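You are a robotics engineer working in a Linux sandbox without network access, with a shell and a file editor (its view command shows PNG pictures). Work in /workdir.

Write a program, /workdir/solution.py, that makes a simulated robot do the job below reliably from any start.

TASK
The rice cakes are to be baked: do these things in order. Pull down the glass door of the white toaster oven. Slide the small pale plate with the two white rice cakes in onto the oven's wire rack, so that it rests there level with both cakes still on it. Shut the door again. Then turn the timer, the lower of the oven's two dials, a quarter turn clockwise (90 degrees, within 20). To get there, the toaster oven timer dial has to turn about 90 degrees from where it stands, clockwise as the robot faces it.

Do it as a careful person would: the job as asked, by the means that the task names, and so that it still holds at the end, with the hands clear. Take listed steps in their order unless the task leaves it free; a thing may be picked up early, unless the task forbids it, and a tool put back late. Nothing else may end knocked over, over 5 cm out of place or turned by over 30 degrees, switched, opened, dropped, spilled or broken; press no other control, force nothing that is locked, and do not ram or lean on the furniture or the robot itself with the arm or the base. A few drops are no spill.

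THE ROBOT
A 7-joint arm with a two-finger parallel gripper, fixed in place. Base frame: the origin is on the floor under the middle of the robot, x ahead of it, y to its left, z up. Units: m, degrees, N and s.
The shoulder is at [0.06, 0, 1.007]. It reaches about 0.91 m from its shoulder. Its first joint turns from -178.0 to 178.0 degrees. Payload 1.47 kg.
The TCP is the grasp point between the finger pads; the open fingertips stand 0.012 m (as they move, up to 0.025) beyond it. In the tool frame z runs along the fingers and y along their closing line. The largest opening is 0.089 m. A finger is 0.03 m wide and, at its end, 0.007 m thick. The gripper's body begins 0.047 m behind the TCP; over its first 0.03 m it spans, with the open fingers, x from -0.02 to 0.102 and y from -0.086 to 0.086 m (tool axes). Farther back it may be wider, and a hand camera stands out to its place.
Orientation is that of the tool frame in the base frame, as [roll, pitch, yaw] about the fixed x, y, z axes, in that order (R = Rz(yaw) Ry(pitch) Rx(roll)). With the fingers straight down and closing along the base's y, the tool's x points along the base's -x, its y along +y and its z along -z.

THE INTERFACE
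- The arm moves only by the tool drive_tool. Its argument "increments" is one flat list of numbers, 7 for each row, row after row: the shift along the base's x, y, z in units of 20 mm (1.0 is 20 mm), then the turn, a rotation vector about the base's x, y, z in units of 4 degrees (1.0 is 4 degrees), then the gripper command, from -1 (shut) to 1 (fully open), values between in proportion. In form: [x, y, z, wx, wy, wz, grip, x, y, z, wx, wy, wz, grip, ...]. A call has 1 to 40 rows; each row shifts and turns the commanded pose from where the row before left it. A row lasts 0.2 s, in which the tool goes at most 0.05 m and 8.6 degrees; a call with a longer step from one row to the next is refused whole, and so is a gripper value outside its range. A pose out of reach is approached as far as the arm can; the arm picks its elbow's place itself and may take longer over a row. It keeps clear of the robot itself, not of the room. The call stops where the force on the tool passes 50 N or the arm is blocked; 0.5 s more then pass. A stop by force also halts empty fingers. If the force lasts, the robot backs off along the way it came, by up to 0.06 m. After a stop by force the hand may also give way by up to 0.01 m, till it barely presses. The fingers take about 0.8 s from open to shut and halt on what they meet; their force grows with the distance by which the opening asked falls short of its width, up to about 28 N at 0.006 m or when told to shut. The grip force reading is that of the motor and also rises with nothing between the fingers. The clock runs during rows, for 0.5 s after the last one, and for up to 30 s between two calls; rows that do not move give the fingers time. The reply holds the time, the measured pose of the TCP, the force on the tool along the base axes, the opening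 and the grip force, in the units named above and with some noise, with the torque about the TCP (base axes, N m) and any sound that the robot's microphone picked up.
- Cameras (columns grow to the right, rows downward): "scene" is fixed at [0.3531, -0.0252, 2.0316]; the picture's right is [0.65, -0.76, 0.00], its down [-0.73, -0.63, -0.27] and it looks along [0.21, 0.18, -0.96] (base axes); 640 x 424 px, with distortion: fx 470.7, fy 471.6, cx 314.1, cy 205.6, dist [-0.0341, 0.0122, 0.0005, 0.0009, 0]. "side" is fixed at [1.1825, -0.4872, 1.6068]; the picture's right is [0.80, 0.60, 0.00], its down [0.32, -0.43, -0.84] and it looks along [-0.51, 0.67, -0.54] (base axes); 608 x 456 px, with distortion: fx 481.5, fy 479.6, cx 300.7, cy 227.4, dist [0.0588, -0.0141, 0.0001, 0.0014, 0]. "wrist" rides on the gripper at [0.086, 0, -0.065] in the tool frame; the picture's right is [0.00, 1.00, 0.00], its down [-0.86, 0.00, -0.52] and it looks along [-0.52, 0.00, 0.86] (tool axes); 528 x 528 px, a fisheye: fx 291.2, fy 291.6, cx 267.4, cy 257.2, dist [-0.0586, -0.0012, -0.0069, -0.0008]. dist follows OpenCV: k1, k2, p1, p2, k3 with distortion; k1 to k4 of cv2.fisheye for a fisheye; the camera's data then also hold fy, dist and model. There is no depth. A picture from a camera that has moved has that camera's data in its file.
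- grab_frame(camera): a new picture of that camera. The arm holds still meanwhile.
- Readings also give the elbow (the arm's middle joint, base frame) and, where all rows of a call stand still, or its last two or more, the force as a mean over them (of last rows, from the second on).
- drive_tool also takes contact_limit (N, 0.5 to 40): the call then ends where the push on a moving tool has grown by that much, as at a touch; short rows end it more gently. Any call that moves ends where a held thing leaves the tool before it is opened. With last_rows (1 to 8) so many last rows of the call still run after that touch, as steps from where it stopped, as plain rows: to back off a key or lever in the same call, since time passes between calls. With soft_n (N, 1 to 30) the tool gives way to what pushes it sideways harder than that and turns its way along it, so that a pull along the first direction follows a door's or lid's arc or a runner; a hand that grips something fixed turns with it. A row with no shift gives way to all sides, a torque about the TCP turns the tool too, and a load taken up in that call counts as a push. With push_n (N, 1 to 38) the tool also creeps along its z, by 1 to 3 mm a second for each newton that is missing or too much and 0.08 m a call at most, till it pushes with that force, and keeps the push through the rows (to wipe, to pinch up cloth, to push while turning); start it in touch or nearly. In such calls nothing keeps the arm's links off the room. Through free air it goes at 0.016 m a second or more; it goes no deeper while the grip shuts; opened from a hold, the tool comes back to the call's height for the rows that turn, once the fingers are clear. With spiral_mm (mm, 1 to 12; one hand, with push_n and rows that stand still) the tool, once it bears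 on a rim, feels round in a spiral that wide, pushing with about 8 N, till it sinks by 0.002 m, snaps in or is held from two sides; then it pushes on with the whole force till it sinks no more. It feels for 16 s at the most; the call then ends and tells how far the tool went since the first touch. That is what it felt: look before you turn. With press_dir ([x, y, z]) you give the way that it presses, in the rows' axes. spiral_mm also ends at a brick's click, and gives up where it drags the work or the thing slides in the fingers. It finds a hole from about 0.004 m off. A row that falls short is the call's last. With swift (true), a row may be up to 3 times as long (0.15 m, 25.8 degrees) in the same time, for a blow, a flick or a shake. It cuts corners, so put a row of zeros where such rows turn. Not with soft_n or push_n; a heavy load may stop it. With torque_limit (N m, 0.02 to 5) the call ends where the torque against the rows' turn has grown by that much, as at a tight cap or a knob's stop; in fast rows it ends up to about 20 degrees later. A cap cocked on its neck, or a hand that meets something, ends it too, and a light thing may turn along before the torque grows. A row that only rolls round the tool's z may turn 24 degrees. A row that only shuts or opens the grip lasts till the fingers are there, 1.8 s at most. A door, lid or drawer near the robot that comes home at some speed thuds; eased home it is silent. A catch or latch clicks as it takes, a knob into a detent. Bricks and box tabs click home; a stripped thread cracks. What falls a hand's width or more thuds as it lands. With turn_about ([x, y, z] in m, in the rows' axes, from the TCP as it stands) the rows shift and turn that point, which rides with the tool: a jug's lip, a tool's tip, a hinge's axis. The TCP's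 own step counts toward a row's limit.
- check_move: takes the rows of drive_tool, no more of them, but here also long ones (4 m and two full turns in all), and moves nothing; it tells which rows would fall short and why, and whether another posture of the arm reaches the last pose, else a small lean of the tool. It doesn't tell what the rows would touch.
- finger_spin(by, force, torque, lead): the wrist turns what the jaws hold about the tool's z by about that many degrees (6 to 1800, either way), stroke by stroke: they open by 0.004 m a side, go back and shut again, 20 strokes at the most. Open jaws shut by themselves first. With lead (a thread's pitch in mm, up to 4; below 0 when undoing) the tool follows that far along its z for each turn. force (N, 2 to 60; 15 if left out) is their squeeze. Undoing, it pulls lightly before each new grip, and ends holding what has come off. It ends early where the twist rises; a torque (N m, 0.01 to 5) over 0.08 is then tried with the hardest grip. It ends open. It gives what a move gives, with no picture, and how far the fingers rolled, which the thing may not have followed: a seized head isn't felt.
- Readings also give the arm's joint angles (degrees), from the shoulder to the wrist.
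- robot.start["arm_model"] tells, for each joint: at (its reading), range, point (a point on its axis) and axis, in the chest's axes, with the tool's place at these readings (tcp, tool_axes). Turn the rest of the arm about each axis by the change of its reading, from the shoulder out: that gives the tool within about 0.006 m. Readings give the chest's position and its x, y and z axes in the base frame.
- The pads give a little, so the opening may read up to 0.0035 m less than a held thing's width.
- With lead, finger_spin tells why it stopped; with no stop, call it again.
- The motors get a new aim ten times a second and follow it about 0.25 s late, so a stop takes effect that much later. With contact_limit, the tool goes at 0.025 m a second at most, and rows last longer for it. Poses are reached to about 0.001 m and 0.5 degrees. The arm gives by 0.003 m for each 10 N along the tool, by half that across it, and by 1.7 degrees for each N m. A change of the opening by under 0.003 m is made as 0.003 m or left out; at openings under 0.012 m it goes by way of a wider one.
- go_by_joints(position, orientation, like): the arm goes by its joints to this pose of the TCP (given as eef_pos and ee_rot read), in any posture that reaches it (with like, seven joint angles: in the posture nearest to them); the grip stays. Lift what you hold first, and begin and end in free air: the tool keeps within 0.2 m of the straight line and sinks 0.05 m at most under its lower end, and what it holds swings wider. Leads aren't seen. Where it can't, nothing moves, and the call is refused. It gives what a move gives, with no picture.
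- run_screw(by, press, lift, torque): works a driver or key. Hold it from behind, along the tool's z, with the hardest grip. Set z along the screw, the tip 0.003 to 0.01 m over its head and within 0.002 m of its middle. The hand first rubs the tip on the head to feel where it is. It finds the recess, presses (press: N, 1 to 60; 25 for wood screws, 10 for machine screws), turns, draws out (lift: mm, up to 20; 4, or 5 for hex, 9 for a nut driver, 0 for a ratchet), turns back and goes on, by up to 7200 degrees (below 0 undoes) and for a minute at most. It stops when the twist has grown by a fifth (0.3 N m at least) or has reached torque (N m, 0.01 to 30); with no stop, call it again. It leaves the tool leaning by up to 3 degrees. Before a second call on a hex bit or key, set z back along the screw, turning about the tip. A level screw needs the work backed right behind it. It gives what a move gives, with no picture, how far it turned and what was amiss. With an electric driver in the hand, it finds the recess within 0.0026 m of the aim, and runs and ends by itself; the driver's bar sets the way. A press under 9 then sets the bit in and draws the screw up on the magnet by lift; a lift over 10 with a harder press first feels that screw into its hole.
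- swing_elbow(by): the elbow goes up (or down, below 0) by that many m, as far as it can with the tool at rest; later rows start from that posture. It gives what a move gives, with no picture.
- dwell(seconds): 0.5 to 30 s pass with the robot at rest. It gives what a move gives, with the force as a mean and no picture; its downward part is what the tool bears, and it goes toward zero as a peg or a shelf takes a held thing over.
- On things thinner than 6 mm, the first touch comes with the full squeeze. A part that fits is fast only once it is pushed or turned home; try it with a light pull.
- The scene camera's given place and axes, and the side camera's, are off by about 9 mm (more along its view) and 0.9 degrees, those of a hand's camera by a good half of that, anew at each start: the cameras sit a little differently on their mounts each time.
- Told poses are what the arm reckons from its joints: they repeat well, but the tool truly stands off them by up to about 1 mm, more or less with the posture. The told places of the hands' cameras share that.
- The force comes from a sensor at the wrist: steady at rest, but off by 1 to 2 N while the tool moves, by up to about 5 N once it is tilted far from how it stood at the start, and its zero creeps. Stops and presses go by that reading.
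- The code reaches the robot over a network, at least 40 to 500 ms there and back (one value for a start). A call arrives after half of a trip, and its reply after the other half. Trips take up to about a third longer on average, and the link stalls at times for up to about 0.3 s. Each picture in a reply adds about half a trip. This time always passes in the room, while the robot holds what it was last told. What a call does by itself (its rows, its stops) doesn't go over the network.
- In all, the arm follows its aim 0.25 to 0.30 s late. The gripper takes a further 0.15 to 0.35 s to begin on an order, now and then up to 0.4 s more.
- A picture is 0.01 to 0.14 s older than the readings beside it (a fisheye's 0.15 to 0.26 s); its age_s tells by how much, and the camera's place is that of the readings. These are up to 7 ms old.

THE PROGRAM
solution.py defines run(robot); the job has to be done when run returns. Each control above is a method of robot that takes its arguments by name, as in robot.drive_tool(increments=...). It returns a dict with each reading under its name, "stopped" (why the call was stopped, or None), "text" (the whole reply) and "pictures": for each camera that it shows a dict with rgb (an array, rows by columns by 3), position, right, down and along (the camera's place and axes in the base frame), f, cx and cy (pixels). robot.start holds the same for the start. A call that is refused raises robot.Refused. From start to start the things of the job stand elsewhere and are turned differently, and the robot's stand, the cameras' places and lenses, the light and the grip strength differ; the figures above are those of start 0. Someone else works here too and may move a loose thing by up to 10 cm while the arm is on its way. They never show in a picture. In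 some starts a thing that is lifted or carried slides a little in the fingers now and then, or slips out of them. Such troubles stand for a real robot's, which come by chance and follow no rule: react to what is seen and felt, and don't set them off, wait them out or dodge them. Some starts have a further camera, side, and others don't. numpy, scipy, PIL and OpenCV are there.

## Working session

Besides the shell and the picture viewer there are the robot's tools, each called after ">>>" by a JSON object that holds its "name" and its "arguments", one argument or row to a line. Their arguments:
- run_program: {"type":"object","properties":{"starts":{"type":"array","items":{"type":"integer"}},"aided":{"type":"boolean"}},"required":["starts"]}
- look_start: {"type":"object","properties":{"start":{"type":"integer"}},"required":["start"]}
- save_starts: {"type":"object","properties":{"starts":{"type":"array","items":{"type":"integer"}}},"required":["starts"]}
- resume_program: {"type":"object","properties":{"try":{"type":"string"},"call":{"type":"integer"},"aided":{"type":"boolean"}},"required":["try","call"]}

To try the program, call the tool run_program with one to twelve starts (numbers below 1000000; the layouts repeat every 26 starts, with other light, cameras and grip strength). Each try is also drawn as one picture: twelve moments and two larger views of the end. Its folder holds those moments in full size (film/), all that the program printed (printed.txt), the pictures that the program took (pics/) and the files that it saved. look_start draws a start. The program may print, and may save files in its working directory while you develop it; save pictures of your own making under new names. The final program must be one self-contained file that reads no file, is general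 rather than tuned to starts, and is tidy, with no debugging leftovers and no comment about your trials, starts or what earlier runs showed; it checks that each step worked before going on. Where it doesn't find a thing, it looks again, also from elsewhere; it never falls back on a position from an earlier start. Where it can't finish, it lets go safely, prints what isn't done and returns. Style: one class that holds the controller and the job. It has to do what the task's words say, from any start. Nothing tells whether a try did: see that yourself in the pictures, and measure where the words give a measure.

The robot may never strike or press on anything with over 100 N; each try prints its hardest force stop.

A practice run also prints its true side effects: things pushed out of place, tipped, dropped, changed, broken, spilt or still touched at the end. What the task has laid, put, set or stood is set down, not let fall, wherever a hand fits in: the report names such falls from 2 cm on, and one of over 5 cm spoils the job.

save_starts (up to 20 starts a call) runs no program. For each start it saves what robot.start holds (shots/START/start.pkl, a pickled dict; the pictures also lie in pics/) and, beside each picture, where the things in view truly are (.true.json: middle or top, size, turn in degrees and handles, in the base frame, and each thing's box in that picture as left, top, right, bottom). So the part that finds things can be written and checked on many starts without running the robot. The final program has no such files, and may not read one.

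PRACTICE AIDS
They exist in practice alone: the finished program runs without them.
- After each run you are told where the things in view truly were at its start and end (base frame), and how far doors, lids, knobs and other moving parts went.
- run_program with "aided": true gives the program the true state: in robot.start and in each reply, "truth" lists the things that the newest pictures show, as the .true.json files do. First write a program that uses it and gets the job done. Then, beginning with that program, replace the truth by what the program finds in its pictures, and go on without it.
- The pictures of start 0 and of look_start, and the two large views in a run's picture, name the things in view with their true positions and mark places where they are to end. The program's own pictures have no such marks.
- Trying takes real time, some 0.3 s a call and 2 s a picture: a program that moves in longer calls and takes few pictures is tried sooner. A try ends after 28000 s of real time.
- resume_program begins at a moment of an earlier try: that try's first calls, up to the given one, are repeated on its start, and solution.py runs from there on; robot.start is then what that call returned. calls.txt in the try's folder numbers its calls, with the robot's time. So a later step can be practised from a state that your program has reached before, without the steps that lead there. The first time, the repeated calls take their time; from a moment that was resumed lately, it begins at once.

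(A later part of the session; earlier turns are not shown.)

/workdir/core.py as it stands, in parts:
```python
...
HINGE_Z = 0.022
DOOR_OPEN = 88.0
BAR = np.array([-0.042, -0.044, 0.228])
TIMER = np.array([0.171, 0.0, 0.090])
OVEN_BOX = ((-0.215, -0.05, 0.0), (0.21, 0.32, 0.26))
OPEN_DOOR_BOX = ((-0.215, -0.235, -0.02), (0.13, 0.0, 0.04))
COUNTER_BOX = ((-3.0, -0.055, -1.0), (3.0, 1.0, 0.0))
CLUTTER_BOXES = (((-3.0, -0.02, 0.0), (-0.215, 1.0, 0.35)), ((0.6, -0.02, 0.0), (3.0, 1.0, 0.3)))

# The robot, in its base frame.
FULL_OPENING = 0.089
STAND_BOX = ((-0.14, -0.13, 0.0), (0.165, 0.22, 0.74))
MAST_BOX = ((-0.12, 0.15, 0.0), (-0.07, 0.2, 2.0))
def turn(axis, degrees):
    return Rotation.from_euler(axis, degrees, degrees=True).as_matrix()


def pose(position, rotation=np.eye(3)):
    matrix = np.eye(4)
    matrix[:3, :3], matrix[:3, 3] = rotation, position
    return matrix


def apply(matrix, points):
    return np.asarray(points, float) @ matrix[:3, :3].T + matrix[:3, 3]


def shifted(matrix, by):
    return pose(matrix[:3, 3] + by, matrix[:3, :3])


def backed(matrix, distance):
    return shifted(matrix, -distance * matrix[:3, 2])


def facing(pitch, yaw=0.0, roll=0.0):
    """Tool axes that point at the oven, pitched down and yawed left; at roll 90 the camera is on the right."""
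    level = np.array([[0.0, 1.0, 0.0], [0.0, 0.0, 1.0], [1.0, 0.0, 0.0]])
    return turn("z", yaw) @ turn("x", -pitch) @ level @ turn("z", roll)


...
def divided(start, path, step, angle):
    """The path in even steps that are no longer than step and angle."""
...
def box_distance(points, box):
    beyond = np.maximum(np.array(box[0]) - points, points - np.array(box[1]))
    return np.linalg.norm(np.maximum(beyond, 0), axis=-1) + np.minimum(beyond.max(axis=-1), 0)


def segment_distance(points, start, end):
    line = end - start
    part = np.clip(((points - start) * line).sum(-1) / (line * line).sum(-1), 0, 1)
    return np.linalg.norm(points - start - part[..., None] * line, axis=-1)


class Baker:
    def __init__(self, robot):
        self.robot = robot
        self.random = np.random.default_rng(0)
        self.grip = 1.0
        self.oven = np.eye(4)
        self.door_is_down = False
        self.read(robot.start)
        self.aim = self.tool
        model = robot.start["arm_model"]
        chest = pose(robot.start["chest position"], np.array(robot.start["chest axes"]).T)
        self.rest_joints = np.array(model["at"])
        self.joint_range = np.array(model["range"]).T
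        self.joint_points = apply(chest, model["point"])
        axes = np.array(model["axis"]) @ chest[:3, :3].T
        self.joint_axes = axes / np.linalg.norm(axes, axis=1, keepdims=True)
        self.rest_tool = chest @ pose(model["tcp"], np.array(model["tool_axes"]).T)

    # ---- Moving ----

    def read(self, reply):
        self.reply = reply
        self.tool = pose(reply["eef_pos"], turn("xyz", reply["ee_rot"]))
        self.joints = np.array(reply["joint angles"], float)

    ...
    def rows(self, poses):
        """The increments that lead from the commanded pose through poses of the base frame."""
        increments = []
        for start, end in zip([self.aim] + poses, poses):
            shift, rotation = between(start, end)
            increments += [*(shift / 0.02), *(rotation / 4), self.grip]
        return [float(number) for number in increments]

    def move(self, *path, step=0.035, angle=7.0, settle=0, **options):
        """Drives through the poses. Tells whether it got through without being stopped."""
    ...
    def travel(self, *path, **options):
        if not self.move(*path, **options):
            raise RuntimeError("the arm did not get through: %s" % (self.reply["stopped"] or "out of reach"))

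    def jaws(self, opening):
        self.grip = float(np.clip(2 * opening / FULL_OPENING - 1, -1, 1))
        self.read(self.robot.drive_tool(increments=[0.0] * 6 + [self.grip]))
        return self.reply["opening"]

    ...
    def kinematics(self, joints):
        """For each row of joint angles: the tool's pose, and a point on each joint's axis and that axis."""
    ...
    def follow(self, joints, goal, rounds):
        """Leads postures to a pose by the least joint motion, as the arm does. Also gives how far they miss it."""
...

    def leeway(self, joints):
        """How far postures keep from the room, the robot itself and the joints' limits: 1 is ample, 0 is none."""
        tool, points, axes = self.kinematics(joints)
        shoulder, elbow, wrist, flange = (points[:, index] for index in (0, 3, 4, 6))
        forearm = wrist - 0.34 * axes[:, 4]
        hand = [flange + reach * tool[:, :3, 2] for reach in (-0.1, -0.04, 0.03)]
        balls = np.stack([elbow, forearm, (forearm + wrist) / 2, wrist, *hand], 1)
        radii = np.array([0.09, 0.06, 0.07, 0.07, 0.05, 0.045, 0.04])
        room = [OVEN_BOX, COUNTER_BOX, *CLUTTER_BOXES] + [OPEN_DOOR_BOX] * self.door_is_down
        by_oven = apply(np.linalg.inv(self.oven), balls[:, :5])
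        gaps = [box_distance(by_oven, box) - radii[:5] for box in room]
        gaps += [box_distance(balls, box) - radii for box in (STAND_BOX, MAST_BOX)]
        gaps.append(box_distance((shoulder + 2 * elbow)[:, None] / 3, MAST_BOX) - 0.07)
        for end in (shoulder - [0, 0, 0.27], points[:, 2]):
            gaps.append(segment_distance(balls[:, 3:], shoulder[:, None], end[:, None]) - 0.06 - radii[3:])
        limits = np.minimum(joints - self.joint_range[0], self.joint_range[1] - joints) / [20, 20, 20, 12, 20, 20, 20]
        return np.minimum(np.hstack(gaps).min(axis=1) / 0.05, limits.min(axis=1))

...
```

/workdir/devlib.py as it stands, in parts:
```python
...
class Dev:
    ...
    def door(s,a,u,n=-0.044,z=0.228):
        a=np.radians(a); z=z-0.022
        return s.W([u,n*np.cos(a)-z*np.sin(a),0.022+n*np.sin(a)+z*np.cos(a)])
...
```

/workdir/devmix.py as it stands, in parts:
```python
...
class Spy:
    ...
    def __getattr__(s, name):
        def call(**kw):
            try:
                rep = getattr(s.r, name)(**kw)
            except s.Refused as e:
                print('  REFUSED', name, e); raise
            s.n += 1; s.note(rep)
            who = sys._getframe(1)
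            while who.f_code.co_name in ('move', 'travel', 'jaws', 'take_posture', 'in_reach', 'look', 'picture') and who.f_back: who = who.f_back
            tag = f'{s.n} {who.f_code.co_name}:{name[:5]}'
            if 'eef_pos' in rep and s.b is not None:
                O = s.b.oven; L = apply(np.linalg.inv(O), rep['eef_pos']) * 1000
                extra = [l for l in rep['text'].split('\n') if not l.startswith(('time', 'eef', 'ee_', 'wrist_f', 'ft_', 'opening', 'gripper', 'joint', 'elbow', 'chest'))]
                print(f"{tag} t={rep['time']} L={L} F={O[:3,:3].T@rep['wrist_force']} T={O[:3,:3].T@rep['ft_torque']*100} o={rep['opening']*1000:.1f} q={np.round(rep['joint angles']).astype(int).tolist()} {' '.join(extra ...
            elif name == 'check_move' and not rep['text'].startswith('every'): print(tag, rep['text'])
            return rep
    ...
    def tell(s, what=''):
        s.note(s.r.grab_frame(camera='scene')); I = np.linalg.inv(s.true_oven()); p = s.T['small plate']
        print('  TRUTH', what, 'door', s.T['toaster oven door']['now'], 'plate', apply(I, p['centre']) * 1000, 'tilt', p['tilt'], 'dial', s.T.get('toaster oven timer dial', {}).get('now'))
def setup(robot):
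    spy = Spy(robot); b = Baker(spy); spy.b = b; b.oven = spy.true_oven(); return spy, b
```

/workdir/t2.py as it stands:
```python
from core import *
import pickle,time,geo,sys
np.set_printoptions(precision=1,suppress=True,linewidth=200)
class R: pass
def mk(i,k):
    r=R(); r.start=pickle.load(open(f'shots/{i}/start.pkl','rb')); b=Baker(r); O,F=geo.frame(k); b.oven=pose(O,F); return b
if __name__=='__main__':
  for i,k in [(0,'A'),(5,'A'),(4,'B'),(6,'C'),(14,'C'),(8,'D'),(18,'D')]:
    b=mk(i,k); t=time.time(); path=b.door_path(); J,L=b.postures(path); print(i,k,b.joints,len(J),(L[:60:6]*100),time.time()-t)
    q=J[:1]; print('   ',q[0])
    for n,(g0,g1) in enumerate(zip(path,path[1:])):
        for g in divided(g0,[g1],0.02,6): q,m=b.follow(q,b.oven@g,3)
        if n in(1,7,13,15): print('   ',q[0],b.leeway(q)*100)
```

```bash
cd /workdir; python3 - <<'E'
s=open('core.py').read()
i=s.index('    def leeway(self, joints):')
s=s[:i]+'''    def leeway(self, joints, with_hand=False):
        """How far postures keep from the room, the robot itself and the joints' limits: 1 is ample, 0 is none."""
        tool, points, axes = self.kinematics(joints)
        shoulder, elbow, wrist = points[:, 0], points[:, 3], points[:, 4]
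        forearm = wrist - 0.34 * axes[:, 4]
        hand = [tool[:, :3, 3] + tool[:, :3, :3] @ offset for offset in HAND_BALLS[:, :3]]
        balls = np.stack([elbow, forearm, (forearm + wrist) / 2, wrist, *hand], 1)
        radii = np.r_[0.09, 0.06, 0.07, 0.07, HAND_BALLS[:, 3]]
        count = len(radii) if with_hand else 5
        by_oven = apply(np.linalg.inv(self.oven), balls[:, :count])
        gaps = [box_distance(by_oven, box) - radii[:count] for box in ROOM_BOXES + [OPEN_DOOR_BOX] * self.door_is_down]
        gaps += [box_distance(balls, box) - radii for box in (STAND_BOX, MAST_BOX)]
        gaps.append(box_distance((shoulder + 2 * elbow)[:, None] / 3, MAST_BOX) - 0.07)
        for end in (shoulder - [0, 0, 0.27], points[:, 2]):
            gaps.append(segment_distance(balls[:, 3:], shoulder[:, None], end[:, None]) - 0.06 - radii[3:])
        limits = np.minimum(joints - self.joint_range[0], self.joint_range[1] - joints) / [20, 20, 20, 12, 20, 20, 20]
        return np.minimum(np.hstack(gaps).min(axis=1) / 0.05, limits.min(axis=1))

    def rate(self, joints, path):
        """The least leeway that each posture meets while the tool follows the path from its first pose on."""
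        joints, worst = joints.copy(), np.minimum(1, self.leeway(joints))
        for goal in divided(path[0], path[1:], 0.025, 8):
            alive = worst > 0
            if not alive.any():
                break
            moved, miss = self.follow(joints[alive], self.oven @ goal, 3)
            calm = 2 - np.abs(moved - joints[alive]).max(axis=1) / 20
            worst[alive] = np.minimum.reduce([worst[alive], self.leeway(moved), calm, 1.5 - miss / 0.001])
            joints[alive] = moved
        return worst

    def rate_change(self, joints):
        """The leeway on the even way by the joints from the present posture to each of these."""
        ends = self.kinematics(joints)[0][:, :3, 3]
        present = min(1, self.leeway(self.joints[None], True)[0])
        worst = np.ones(len(joints))
        for part in np.linspace(0.04, 0.96, 24):
            passing = self.joints + part * (joints - self.joints)
            stray = segment_distance(self.kinematics(passing)[0][:, :3, 3], self.tool[:3, 3], ends + 1e-6)
            allowed = 0.3 + (1 - present) * (1 - part) ** 4
            worst = np.minimum.reduce([worst, self.leeway(passing, True) + allowed, (0.45 - stray) / 0.1])
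        return worst

    def best_posture(self, path):
        """The posture at the path's first pose that suits the whole path best, and its leeway."""
        seeds = np.vstack([self.joints, self.random.uniform(*self.joint_range, (400, 7))])
        joints, miss = self.follow(seeds, self.oven @ path[0], 40)
        joints = joints[miss < 3e-4]
        if not len(joints):
            return None, -np.inf
        leeway = np.minimum(self.rate(joints, path), self.rate_change(joints))
        best = np.argmax(leeway - np.abs(joints - self.joints).sum(axis=1) / 3000)
        return joints[best], leeway[best]

    def change_posture(self, joints):
        """Goes by the joints, in legs that are short enough to keep to the way that was rated."""
        start = self.joints
        legs = int(np.ceil(np.abs(joints - start).max() / 45))
        for leg in range(1, legs + 1):
            like = start + (joints - start) * leg / legs
            goal = self.kinematics(like[None])[0][0]
            orientation = Rotation.from_matrix(goal[:3, :3]).as_euler("xyz", degrees=True)
            try:
                self.read(self.robot.go_by_joints(position=goal[:3, 3].tolist(), orientation=orientation.tolist(),
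                                                  like=like.tolist()))
            except self.robot.Refused:
                return False
            self.aim = self.tool if self.reply["stopped"] else goal
            if self.reply["stopped"]:
                return False
        return True

    def in_reach(self, path):
        reply = self.robot.check_move(increments=self.rows([self.oven @ goal for goal in path]))
        return reply["text"].startswith("every row is in reach")

    def prepare(self, ways, path_of):
        """Picks the first of the ways that the arm can follow with ease, else the best, and goes to its first pose."""
        ways = list(ways)
        for _ in range(4):
            rated = []
            for way in ways:
                joints, leeway = self.best_posture(path_of(way))
                rated.append((leeway, joints, way))
                if leeway > 0.8:
                    break
            leeway, joints, way = max(rated, key=lambda entry: entry[0])
            print('   PLAN', way, round(leeway, 2), len(rated), joints)
            if leeway <= 0:
                continue
            if self.change_posture(joints) and self.in_reach(path_of(way)):
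                return way
        return None

    # ---- The door ----

    @staticmethod
    def bar_pose(way, angle):
        """The tool on the door's bar. The bar turns between the pads, and a yawed hand keeps the wrist off the base."""
        side, yaw, roll = way
        hinge = np.array([0, 0, HINGE_Z])
        place = hinge + turn("x", angle) @ (BAR + [0.06 * side, 0, 0] - hinge)
        pitch = np.interp(angle, [35, DOOR_OPEN], [30, np.interp(yaw, [16, 38], [5, -5])])
        yaw = np.interp(angle, [25, 55], [min(yaw, 20), yaw])
        return backed(pose(place, turn("x", -pitch) @ facing(0, side * yaw, roll)), 0.008)

    def arc(self, way, start, end):
        return [self.bar_pose(way, angle) for angle in np.linspace(start, end, 2 + int(abs(end - start) / 4))]

    def off_open_door(self, way):
        """From the open door's bar back, up and in over the door."""
        clear = shifted(backed(self.bar_pose(way, DOOR_OPEN), 0.03), [0, -0.028, 0])
        return [backed(self.bar_pose(way, DOOR_OPEN), 0.03), clear, shifted(clear, [0, 0, 0.13]),
                pose([clear[0, 3], -0.17, 0.27], turn("x", -25) @ clear[:3, :3])]

    def door_path(self, way):
        before = backed(self.bar_pose(way, 0), 0.06)
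        return [shifted(before, [0, -0.05, 0.08]), before, *self.arc(way, 0, DOOR_OPEN), *self.off_open_door(way)]

    def door_ways(self):
        near = 1 if self.shoulder[0] < BAR[0] else -1
        return [(side, yaw, roll) for yaw in (0, 12, 24, 38, 48) for side in (near, -near) for roll in (-90, 90)]
'''
s=s.replace('''OVEN_BOX = ((-0.215, -0.05, 0.0), (0.21, 0.32, 0.26))
''','').replace('''COUNTER_BOX = ((-3.0, -0.055, -1.0), (3.0, 1.0, 0.0))
CLUTTER_BOXES = (((-3.0, -0.02, 0.0), (-0.215, 1.0, 0.35)), ((0.6, -0.02, 0.0), (3.0, 1.0, 0.3)))
''','''ROOM_BOXES = [((-0.215, -0.05, 0.0), (0.21, 0.32, 0.26)),  # the oven
              ((-3.0, -0.055, -1.0), (3.0, 1.0, 0.0)),  # the counter
              ((-3.0, -0.02, 0.0), (-0.215, 1.0, 0.35)),  # what stands on it, left and right
              ((0.62, -0.02, 0.0), (3.0, 1.0, 0.3)),
              ((-3.0, 0.1, 0.55), (3.0, 1.0, 2.0))]  # the wall's shelves
''').replace('''STAND_BOX =''','''HAND_BALLS = np.array([[0, 0, -0.25, 0.05], [0, 0, -0.19, 0.045], [0, 0, -0.12, 0.045], [0.09, 0, -0.08, 0.025],
                       [0, 0.045, -0.03, 0.05], [0, -0.045, -0.03, 0.05]])
STAND_BOX =''')
open('core.py','w').write(s)
E
sed -i "s/'take_posture', 'in_reach'/'change_posture', 'prepare', 'in_reach'/" devmix.py
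cat > t3.py <<'E'
from t2 import *
for i,k in [(0,'A'),(1,'A'),(5,'A'),(15,'A'),(4,'B'),(6,'C'),(14,'C'),(8,'D'),(18,'D')]:
    b=mk(i,k); t=time.time(); best=[]
    for w in b.door_ways():
        j,l=b.best_posture(b.door_path(w)); best.append((l,w,j))
        if l>0.8: break
    print(i,k,max(best,key=lambda e:e[0]),len(best),time.time()-t)
E
python3 t3.py
```

```text
0 A (np.float64(0.8319141072985587), (1, 0, -90), array([ 94.6, -35.9, -51.8, 104.7, 153.1, -38.4,  89.1])) 1 0.32936930656433105
1 A (np.float64(0.873031680782077), (1, 0, 90), array([-86.3,  34.9, 127.8, 104.2, 155.6, -38. , -93.1])) 2 0.6603543758392334
5 A (np.float64(0.8682766618532417), (1, 0, 90), array([-86.4,  34.9, 127.9, 104.3, 155.5, -38. , -93.1])) 2 0.6333334445953369
15 A (np.float64(0.8388548324223161), (1, 0, -90), array([ 94.6, -35.7, -51.9, 104.5, 153.4, -38.3,  88.8])) 1 0.33019304275512695
4 B (np.float64(1.0), (-1, 0, -90), array([-41.4,   8.3,  -3.2,  92.9, -58.3,  46. , -14.3])) 1 0.3358769416809082
6 C (np.float64(0.8164670269209384), (-1, 48, -90), array([   9.6,   56.4,  131.6,  122.2, -101.4,  127.6,   -1.8])) 17 4.055271863937378
14 C (np.float64(0.5138949665372852), (-1, 48, -90), array([  13.3,   60.1,  131.8,  122.5, -105.1,  132. ,   -2.9])) 20 5.19241738319397
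8 D (np.float64(0.8569423086636496), (1, 12, -90), array([ 40.9, -31.9, -73.3,  90.7, 153.9, -37.5,  91.6])) 5 1.613593578338623
18 D (np.float64(0.8770246926624792), (1, 12, -90), array([ 40.7, -31.9, -73.2,  90.8, 154. , -37.5,  91.5])) 5 1.580803632736206
```

```bash
cd /workdir; cat >> t2.py <<'E'
def diag(b,path,every=1):
    seeds=b.random.uniform(*b.joint_range,(800,7)); J,m=b.follow(seeds,b.oven@path[0],45); J=J[m<3e-4]
    if not len(J): print('  no start'); return
    L=b.rate(J,path); C=b.rate_change(J); j=np.argmax(L); print('  rate',L[j].round(2),'change',C[j].round(2),'both',np.minimum(L,C).max().round(2))
    q=J[j:j+1]; out=[f'{b.leeway(q)[0]:.1f}']
    for g0,g1 in zip(path,path[1:]):
        w=9;c=0
        for g in divided(g0,[g1],0.025,8):
            q2,m=b.follow(q,b.oven@g,3); w=min(w,b.leeway(q2)[0]); c=max(c,np.abs(q2-q).max()); q=q2
        out.append(f'{w:.1f}'+(f'(c{c:.0f})' if c>20 else '')+(str(np.round(q[0]).astype(int)) if w<0.7 else ''))
    print('  ',np.round(J[j]),' '.join(out))
E
cat > t3.py <<'E'
from t2 import *
for i,k in [(6,'C'),(14,'C')]:
    b=mk(i,k)
    for w in [(-1,38,-90),(-1,48,-90)]: diag(b,b.door_path(w))
E
python3 t3.py
```

```text
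  rate 0.68 change 0.82 both 0.68
   [   9.   56.  132.  122. -101.  127.   -2.] 1.0 1.3 2.4 2.7 2.6 2.3 2.1 1.9 1.7 1.5 1.3 1.2 1.0 0.9 0.9 0.9 1.0 1.0 1.0 1.0 1.0 1.0 1.1 1.1 1.2 1.3 1.3 1.1 0.7 0.7[  24   51  113  124 -101  142   20]
  rate 0.96 change 0.83 both 0.83
   [ -1.  47. 132. 122. -93. 116.  -0.] 1.0 1.3 2.4 2.8 2.6 2.4 2.1 1.9 1.7 1.5 1.4 1.3 1.3 1.3 1.4 1.6 1.6 1.7 1.7 1.7 1.8 1.8 1.9 2.0 2.1 2.1 1.9 1.8 1.1 1.0
  rate 0.68 change 0.41 both 0.51
   [   9.   55.  132.  122. -101.  126.   -2.] 1.0 1.3 2.4 2.7 2.6 2.3 2.1 1.9 1.7 1.5 1.3 1.2 1.0 0.9 0.9 0.9 1.0 1.0 1.0 1.0 1.0 1.0 1.1 1.1 1.2 1.3 1.3 1.1 0.7 0.7[  24   51  113  124 -101  142   20]
  rate 0.94 change 0.45 both 0.49
   [  10.   57.  132.  122. -102.  128.   -2.] 1.0 1.3 2.4 2.6 2.5 2.3 2.1 1.9 1.7 1.5 1.3 1.3 1.2 1.3 1.4 1.6 1.7 1.7 1.6 1.6 1.6 1.5 1.5 1.5 1.5 1.4 1.3 1.2 0.9 1.0
```

```bash
cd /workdir; python3 - <<'E'
s=open('core.py').read()
s=s.replace("if leeway > 0.8:","if leeway > 0.6:")
s=s.replace('''        self.rest_tool = chest @ pose(model["tcp"], np.array(model["tool_axes"]).T)
''','''        self.rest_tool = chest @ pose(model["tcp"], np.array(model["tool_axes"]).T)
        self.mount = np.linalg.inv(self.tool) @ camera_pose(robot.start["pictures"]["wrist"])
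''')
s=s.replace('''class Baker:''','''def camera_pose(picture):
    axes = np.column_stack([picture[axis] for axis in ("right", "down", "along")])
    return pose(picture["position"], Rotation.from_matrix(axes).as_matrix())


class Baker:''')
s=s.replace('''    # ---- The door ----
''','''    # ---- Looking ----

    def view_pose(self, eye, target, roll):
        """The tool pose that puts the hand camera at eye, with the target in the picture above the fingers."""
        line = np.subtract(target, eye)
        pitch, yaw = np.degrees([np.arctan2(-line[2], np.hypot(*line[:2])), np.arctan2(-line[0], line[1])])
        camera = pose(eye, facing(pitch, yaw, roll) @ turn("z", 90) @ turn("x", -12))
        return camera @ np.linalg.inv(self.mount)

    def look(self, eye, target, rolls=(0, 45, -45, 90, -90)):
        """A picture of the hand camera from eye, rolled in the first of these ways that the arm can do."""
        roll = self.prepare(rolls, lambda roll: [self.view_pose(eye, target, roll)])
        if roll is None:
            return None
        self.robot.dwell(seconds=0.5)
        return self.robot.grab_frame(camera="wrist")["pictures"]["wrist"]

    # ---- The door ----
''')
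s+='''
    def open_door(self):
        self.door_is_down = True
        way = self.prepare(self.door_ways(), self.door_path)
        self.jaws(0.034)
        self.travel(backed(self.bar_pose(way, 0), 0.06), backed(self.bar_pose(way, 0), 0.03))
        self.travel(self.bar_pose(way, 0), step=0.01)
        self.jaws(0)
        self.travel(*self.arc(way, 0, 26), step=0.008)
        self.jaws(0.02)
        for a,c in ((26,45),(45,60),(60,75),(75,84),(84,88.5)):
            self.travel(*self.arc(way, a, c), step=0.008, settle=2)
        self.jaws(0.028)
        self.robot.grab_frame(camera='wrist')
        self.travel(*self.off_open_door(way)[:2], step=0.015)
        self.travel(*self.off_open_door(way)[2:])
'''
open('core.py','w').write(s)
E
cat > body.py <<'E'
def run(robot):
    spy,b=setup(robot)
    T=(0,0,0.14)
    b.look((-0.2,-0.26,0.3),T,(-90,90,-45,45,0)); b.look((0.0,-0.26,0.33),T); b.look((0.2,-0.26,0.26),T,(90,-90,45,-45,0))
    b.look((0.17,-0.16,0.15),TIMER)
    b.open_door(); spy.tell()
    b.jaws(0.089)
    T=(-0.04,0.05,0.14)
    b.look((-0.04,-0.2,0.24),T); b.look((0.1,-0.2,0.2),T); b.look((-0.16,-0.2,0.2),T);b.look((-0.04,-0.13,0.15),(-0.04,0.1,0.15),(90,-90,45,-45,0))
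    b.jaws(0)
    def probe(way):
        R=facing(38,way[0],way[1]); return [pose([-0.04,-0.12,0.2],R),pose([-0.04,0.015,0.16],R),pose([-0.04,0.015,0.125],R)]
    way=b.prepare([(0,90),(0,-90),(20,-90),(-20,90),(-20,-90),(20,90)],probe); P=probe(way)
    b.move(P[1],contact_limit=5); spy.grab_frame(camera='wrist'); b.move(P[2],step=0.002,contact_limit=3); spy.grab_frame(camera='wrist'); spy.grab_frame(camera='side')
    b.move(P[1]); b.move(shifted(P[1],[0,0,0.06]),step=0.002,contact_limit=3);spy.grab_frame(camera='side')
    b.move(P[1],P[0])
E
cat core.py devmix.py body.py > solution.py
```

```text
(no output)
```

>>> {"name": "run_program", "arguments": {
  "starts": [0,6],
  "aided": true
}}

```text
start 0: the program ran to its end; ended at 115 s after 81 calls; force stops 0; side effects: none; picture: runs/007_start0/film.png
truly, at the start (base frame, m): toaster oven door middle [0.564, 0.336, 0.988], turned to -0.0 degrees (shut 0.0, open 88.0); small plate middle [0.951, 0.156, 0.862], turned -157.0 degrees; toaster oven timer dial middle [0.703, 0.178, 0.94], turned to 0.0 degrees (shut 0.0, open 270.0); bottle cap middle [0.403, 0.545, 1.045], turned -45.0 degrees; empty tea bottle middle [0.403, 0.545, 0.95], turned -45.0 degrees
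truly, at the end (base frame, m): toaster oven door middle [0.482, 0.254, 0.876], turned to 88.0 degrees (shut 0.0, open 88.0); small plate middle [0.951, 0.156, 0.862], turned -157.0 degrees; toaster oven rack top [0.667, 0.445, 0.962], turned -45.0 degrees; toaster oven timer dial middle [0.703, 0.178, 0.94], turned to 0.0 degrees (shut 0.0, open 270.0); toaster oven temperature dial middle [0.703, 0.178, 1.035], turned to 0.0 degrees (shut 0.0, open 270.0); bottle cap middle [0.403, 0.545, 1.045], turned -45.0 degrees; empty tea bottle middle [0.403, 0.545, 0.95], turned -45.0 degrees
truly, parts that move: toaster oven door turns from 0 (shut) to 88 (open) degrees: -0 at the start, -0 to 88 on the way, 88 at the end; toaster oven timer dial turns from 0 (shut) to 270 (open) degrees: 0 at the start, 0 to 0 on the way, 0 at the end; toaster oven temperature dial turns from 0 (shut) to 270 (open) degrees: 0 at the start, 0 to 0 on the way, 0 at the end; seasoning drawer slides from 0 (shut) to 328 (open) mm: 0 at the start, 0 to 0 on the way, 0 at the end; kitchen timer minute key slides from 0 (shut) to 2 (open) mm: -0 at the start, -0 to -0 on the way, -0 at the end; dish dryer timer turns from 0 (shut) to 180 (open) degrees: 0 at the start, 0 to 0 on the way, 0 at the end; cloth drawer slides from 0 (shut) to 328 (open) mm: 0 at the start, 0 to 0 on the way, 0 at the end
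=[126, -89, -106, 160, 140, 87, 53] 
60 run:go_by t=83.6 L=[-127.8 -133.4  121.9] F=[-0.2  0.5  0. ] T=[ 2.1  0.7 -5. ] o=88.6 q=[131, -94, -108, 165, 155, 97, 90] 
62 run:dwell t=84.8 L=[-127.8 -133.4  121.8] F=[-0.5  0.4  0.1] T=[ 1.4  1.4 -8. ] o=88.6 q=[131, -94, -108, 165, 155, 97, 90] mean force: [-0.03, 0.45, 0.23]
   PLAN 0 -0.2 5 [  81.    40.7  -49.5  144.1 -175.   102.7 -149.1]
   PLAN 0 -0.2 5 [  81.    40.7  -49.5  144.1 -175.   102.7 -149.1]
   PLAN 0 -0.2 5 [  81.1   40.7  -49.5  144.1 -175.   102.7 -149. ]
   PLAN 0 -0.2 5 [  81.1   40.7  -49.5  144.1 -175.   102.7 -149.1]
64 run:drive t=89.9 L=[-127.8 -133.4  121.8] F=[-0.1  0.3  0.2] T=[ 0.   1.4 -3. ] o=0.0 q=[131, -94, -108, 165, 155, 97, 90] mean force: [-0.05, 0.46, 0.2]
   PLAN (0, 90) 0.78 1 [111.  -83.6 -64.  142.5 -95.3  56.9 128.9]
65 run:go_by t=92.0 L=[-147.4 -204.4  318.1] F=[-0.6  0.4 -0.3] T=[ 9.2  6.4 -5. ] o=0.0 q=[128, -92, -100, 161, 113, 90, 96] 
66 run:go_by t=93.6 L=[-228.2 -339.8  370.2] F=[-0.4  0.4 -0.2] T=[7.1 7.1 3. ] o=0.0 q=[125, -88, -93, 158, 73, 86, 102] 
67 run:go_by t=95.2 L=[-301.4 -405.9  275. ] F=[-0.3  0.1 -0.1] T=[0.  4.2 4. ] o=0.0 q=[121, -84, -86, 153, 33, 79, 106] 
68 run:go_by t=96.8 L=[-289.8 -346.6  142.8] F=[-0.3 -0.4  0. ] T=[ 2.1 -2.1 -3. ] o=0.0 q=[117, -81, -78, 150, -7, 69, 111] 
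69 run:go_by t=98.5 L=[-180.7 -216.9  101.9] F=[-0.3 -0.  -0.1] T=[-0.  -2.8 -1. ] o=0.0 q=[113, -81, -72, 147, -50, 60, 120] 
70 run:go_by t=100.1 L=[ -39.8 -119.7  200.7] F=[-0.3  0.1  0.4] T=[-2.8 -2.8 -3. ] o=0.0 q=[109, -79, -64, 142, -93, 53, 129] 
72 run:drive t=106.5 L=[-40.4  14.8 159.5] F=[0.  0.3 0.5] T=[-7.1 -0.   0. ] o=0.0 q=[134, -75, -80, 120, -105, 48, 134] 
74 run:drive t=110.6 L=[-40.1  15.2 132.9] F=[ 0.2 -0.1  0.9] T=[-4.2  1.4  1. ] o=0.0 q=[135, -77, -83, 121, -109, 46, 135] stopped in row 17: the force on the tool changed by as much as was asked; the commanded pose now lies on the row's line, as far along as the tool got
77 run:drive t=111.7 L=[-40.2  14.6 159.4] F=[-0.3  0.3  0.1] T=[-2.1 -2.1 -4. ] o=0.0 q=[134, -75, -80, 120, -105, 48, 134] 
78 run:drive t=113.1 L=[-40.2  14.8 162.8] F=[-0.7  0.  -1.2] T=[-2.8 -4.2 -4. ] o=0.0 q=[134, -75, -80, 120, -105, 48, 133] stopped in row 4: the force on the tool changed by as much as was asked; the commanded pose now lies on the row's line, as far along as the tool got
80 run:drive t=115.2 L=[ -40.2 -120.6  200.2] F=[-0.4 -0.1  0.1] T=[ 0.7 -2.1 -4. ] o=0.0 q=[108, -78, -65, 142, -92, 51, 130]

start 6: the program ran to its end; ended at 129 s after 87 calls; force stops 0; side effects: none; picture: runs/007_start6/film.png
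truly, at the start (base frame, m): toaster oven door middle [0.352, 0.478, 0.988], turned to -0.0 degrees (shut 0.0, open 88.0); small plate middle [0.653, 0.312, 0.862], turned -159.0 degrees; toaster oven timer dial middle [0.491, 0.319, 0.94], turned to 0.0 degrees (shut 0.0, open 270.0); bottle cap middle [0.191, 0.686, 1.045], turned -45.0 degrees
truly, at the end (base frame, m): toaster oven door middle [0.27, 0.396, 0.876], turned to 88.0 degrees (shut 0.0, open 88.0); small plate middle [0.653, 0.312, 0.862], turned -159.0 degrees; toaster oven rack top [0.455, 0.586, 0.962], turned -45.0 degrees; toaster oven timer dial middle [0.491, 0.319, 0.94], turned to 0.0 degrees (shut 0.0, open 270.0); toaster oven temperature dial middle [0.491, 0.319, 1.035], turned to 0.0 degrees (shut 0.0, open 270.0); bottle cap middle [0.191, 0.686, 1.045], turned -45.0 degrees; empty tea bottle middle [0.191, 0.686, 0.95], turned -45.0 degrees; hard rice cake middle [0.634, 0.305, 0.862], turned -159.0 degrees
truly, parts that move: toaster oven door turns from 0 (shut) to 88 (open) degrees: -0 at the start, -0 to 88 on the way, 88 at the end; toaster oven timer dial turns from 0 (shut) to 270 (open) degrees: 0 at the start, 0 to 0 on the way, 0 at the end; toaster oven temperature dial turns from 0 (shut) to 270 (open) degrees: 0 at the start, 0 to 0 on the way, 0 at the end; dish dryer timer turns from 0 (shut) to 180 (open) degrees: 0 at the start, 0 to 0 on the way, 0 at the end; seasoning drawer slides from 0 (shut) to 328 (open) mm: 0 at the start, 0 to 0 on the way, 0 at the end; cloth drawer slides from 0 (shut) to 328 (open) mm: 0 at the start, 0 to 0 on the way, 0 at the end
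8.4 L=[ -29.9 -112.8  238.9] F=[-0.4 -3.7 -4.4] T=[ 66.5   1.4 -16. ] o=88.8 q=[-59, 57, 127, 166, -154, 66, -55] 
67 run:go_by t=100.1 L=[ -46.4 -107.6  222.3] F=[-0.6 -3.1 -4.5] T=[ 68.6  -4.9 -13. ] o=88.8 q=[-41, 59, 117, 165, -154, 86, -11] 
68 run:go_by t=101.8 L=[ -67.4 -118.   183.6] F=[-0.5 -3.3 -4.7] T=[ 72.1 -11.3  -7. ] o=88.8 q=[-21, 61, 107, 165, -152, 106, 32] 
69 run:go_by t=103.4 L=[ -87.7 -148.8  139.5] F=[-0.4 -2.7 -4.7] T=[ 72.8 -17.7  -6. ] o=88.8 q=[-1, 64, 96, 165, -151, 126, 75] 
71 run:dwell t=104.5 L=[ -87.8 -148.7  139.6] F=[-0.4 -2.8 -4.5] T=[ 70.  -17.7  -4. ] o=88.8 q=[-1, 64, 96, 165, -151, 126, 75] mean force: [-2.15, -1.62, -4.65]
   PLAN 45 -0.25 5 [  10.6   55.2   69.   146.8 -167.7  119.8  175. ]
   PLAN 45 -0.25 5 [  10.6   55.2   69.   146.8 -167.7  119.8  175. ]
   PLAN 45 -0.25 5 [  10.6   55.2   69.   146.8 -167.7  119.8  175. ]
   PLAN 45 -0.25 5 [  10.6   55.2   69.   146.8 -167.7  119.8  175. ]
73 run:drive t=109.9 L=[ -87.8 -148.7  139.7] F=[-0.4 -2.8 -4.6] T=[ 70.7 -17.   -3. ] o=0.0 q=[-1, 64, 96, 165, -151, 126, 75] mean force: [-2.11, -1.64, -4.65]
   PLAN (0, -90) 0.64 2 [ -13.1  101.1  130.7  151.8 -115.3  112.7  -18.7]
74 run:go_by t=111.6 L=[ -82.7 -134.5  148.8] F=[ 0.2 -2.5 -3.8] T=[ 67.2 -14.8   6. ] o=0.0 q=[-6, 73, 108, 160, -136, 119, 46] 
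75 run:go_by t=113.0 L=[ -68.7 -124.8  168.8] F=[ 0.6 -2.6 -3. ] T=[62.2 -4.2 10. ] o=0.0 q=[-11, 85, 119, 156, -124, 114, 15] 
76 run:go_by t=114.4 L=[ -40.2 -120.5  200. ] F=[ 0.8 -2.8 -2.1] T=[55.2  8.5  6. ] o=0.0 q=[-23, 89, 129, 151, -107, 99, -14] 
78 run:drive t=120.7 L=[-39.7  15.2 160.6] F=[ 1.1 -2.8 -2.3] T=[56.6  8.5  8. ] o=0.0 q=[-16, 88, 111, 132, -123, 86, -21] 
80 run:drive t=124.9 L=[-40.   15.5 132.7] F=[ 1.  -2.7 -1.7] T=[55.9  9.2  8. ] o=0.0 q=[-17, 90, 108, 134, -126, 85, -20] stopped in row 17: the force on the tool changed by as much as was asked; the commanded pose now lies on the row's line, as far along as the tool got
83 run:drive t=125.9 L=[-40.5  14.9 160.3] F=[ 1.1 -2.8 -2.3] T=[59.4  9.9  8. ] o=0.0 q=[-16, 87, 111, 132, -123, 86, -21] 
84 run:drive t=127.3 L=[-40.2  14.6 162.9] F=[ 0.8 -2.8 -3.8] T=[57.3  6.4  6. ] o=0.0 q=[-16, 87, 111, 132, -122, 86, -21] stopped in row 4: the force on the tool changed by as much as was asked; the commanded pose now lies on the row's line, as far along as the tool got
86 run:drive t=129.3 L=[ -39.6 -120.8  200.2] F=[ 0.9 -2.6 -2. ] T=[53.   9.2  8. ] o=0.0 q=[-24, 87, 129, 151, -106, 97, -14]
```

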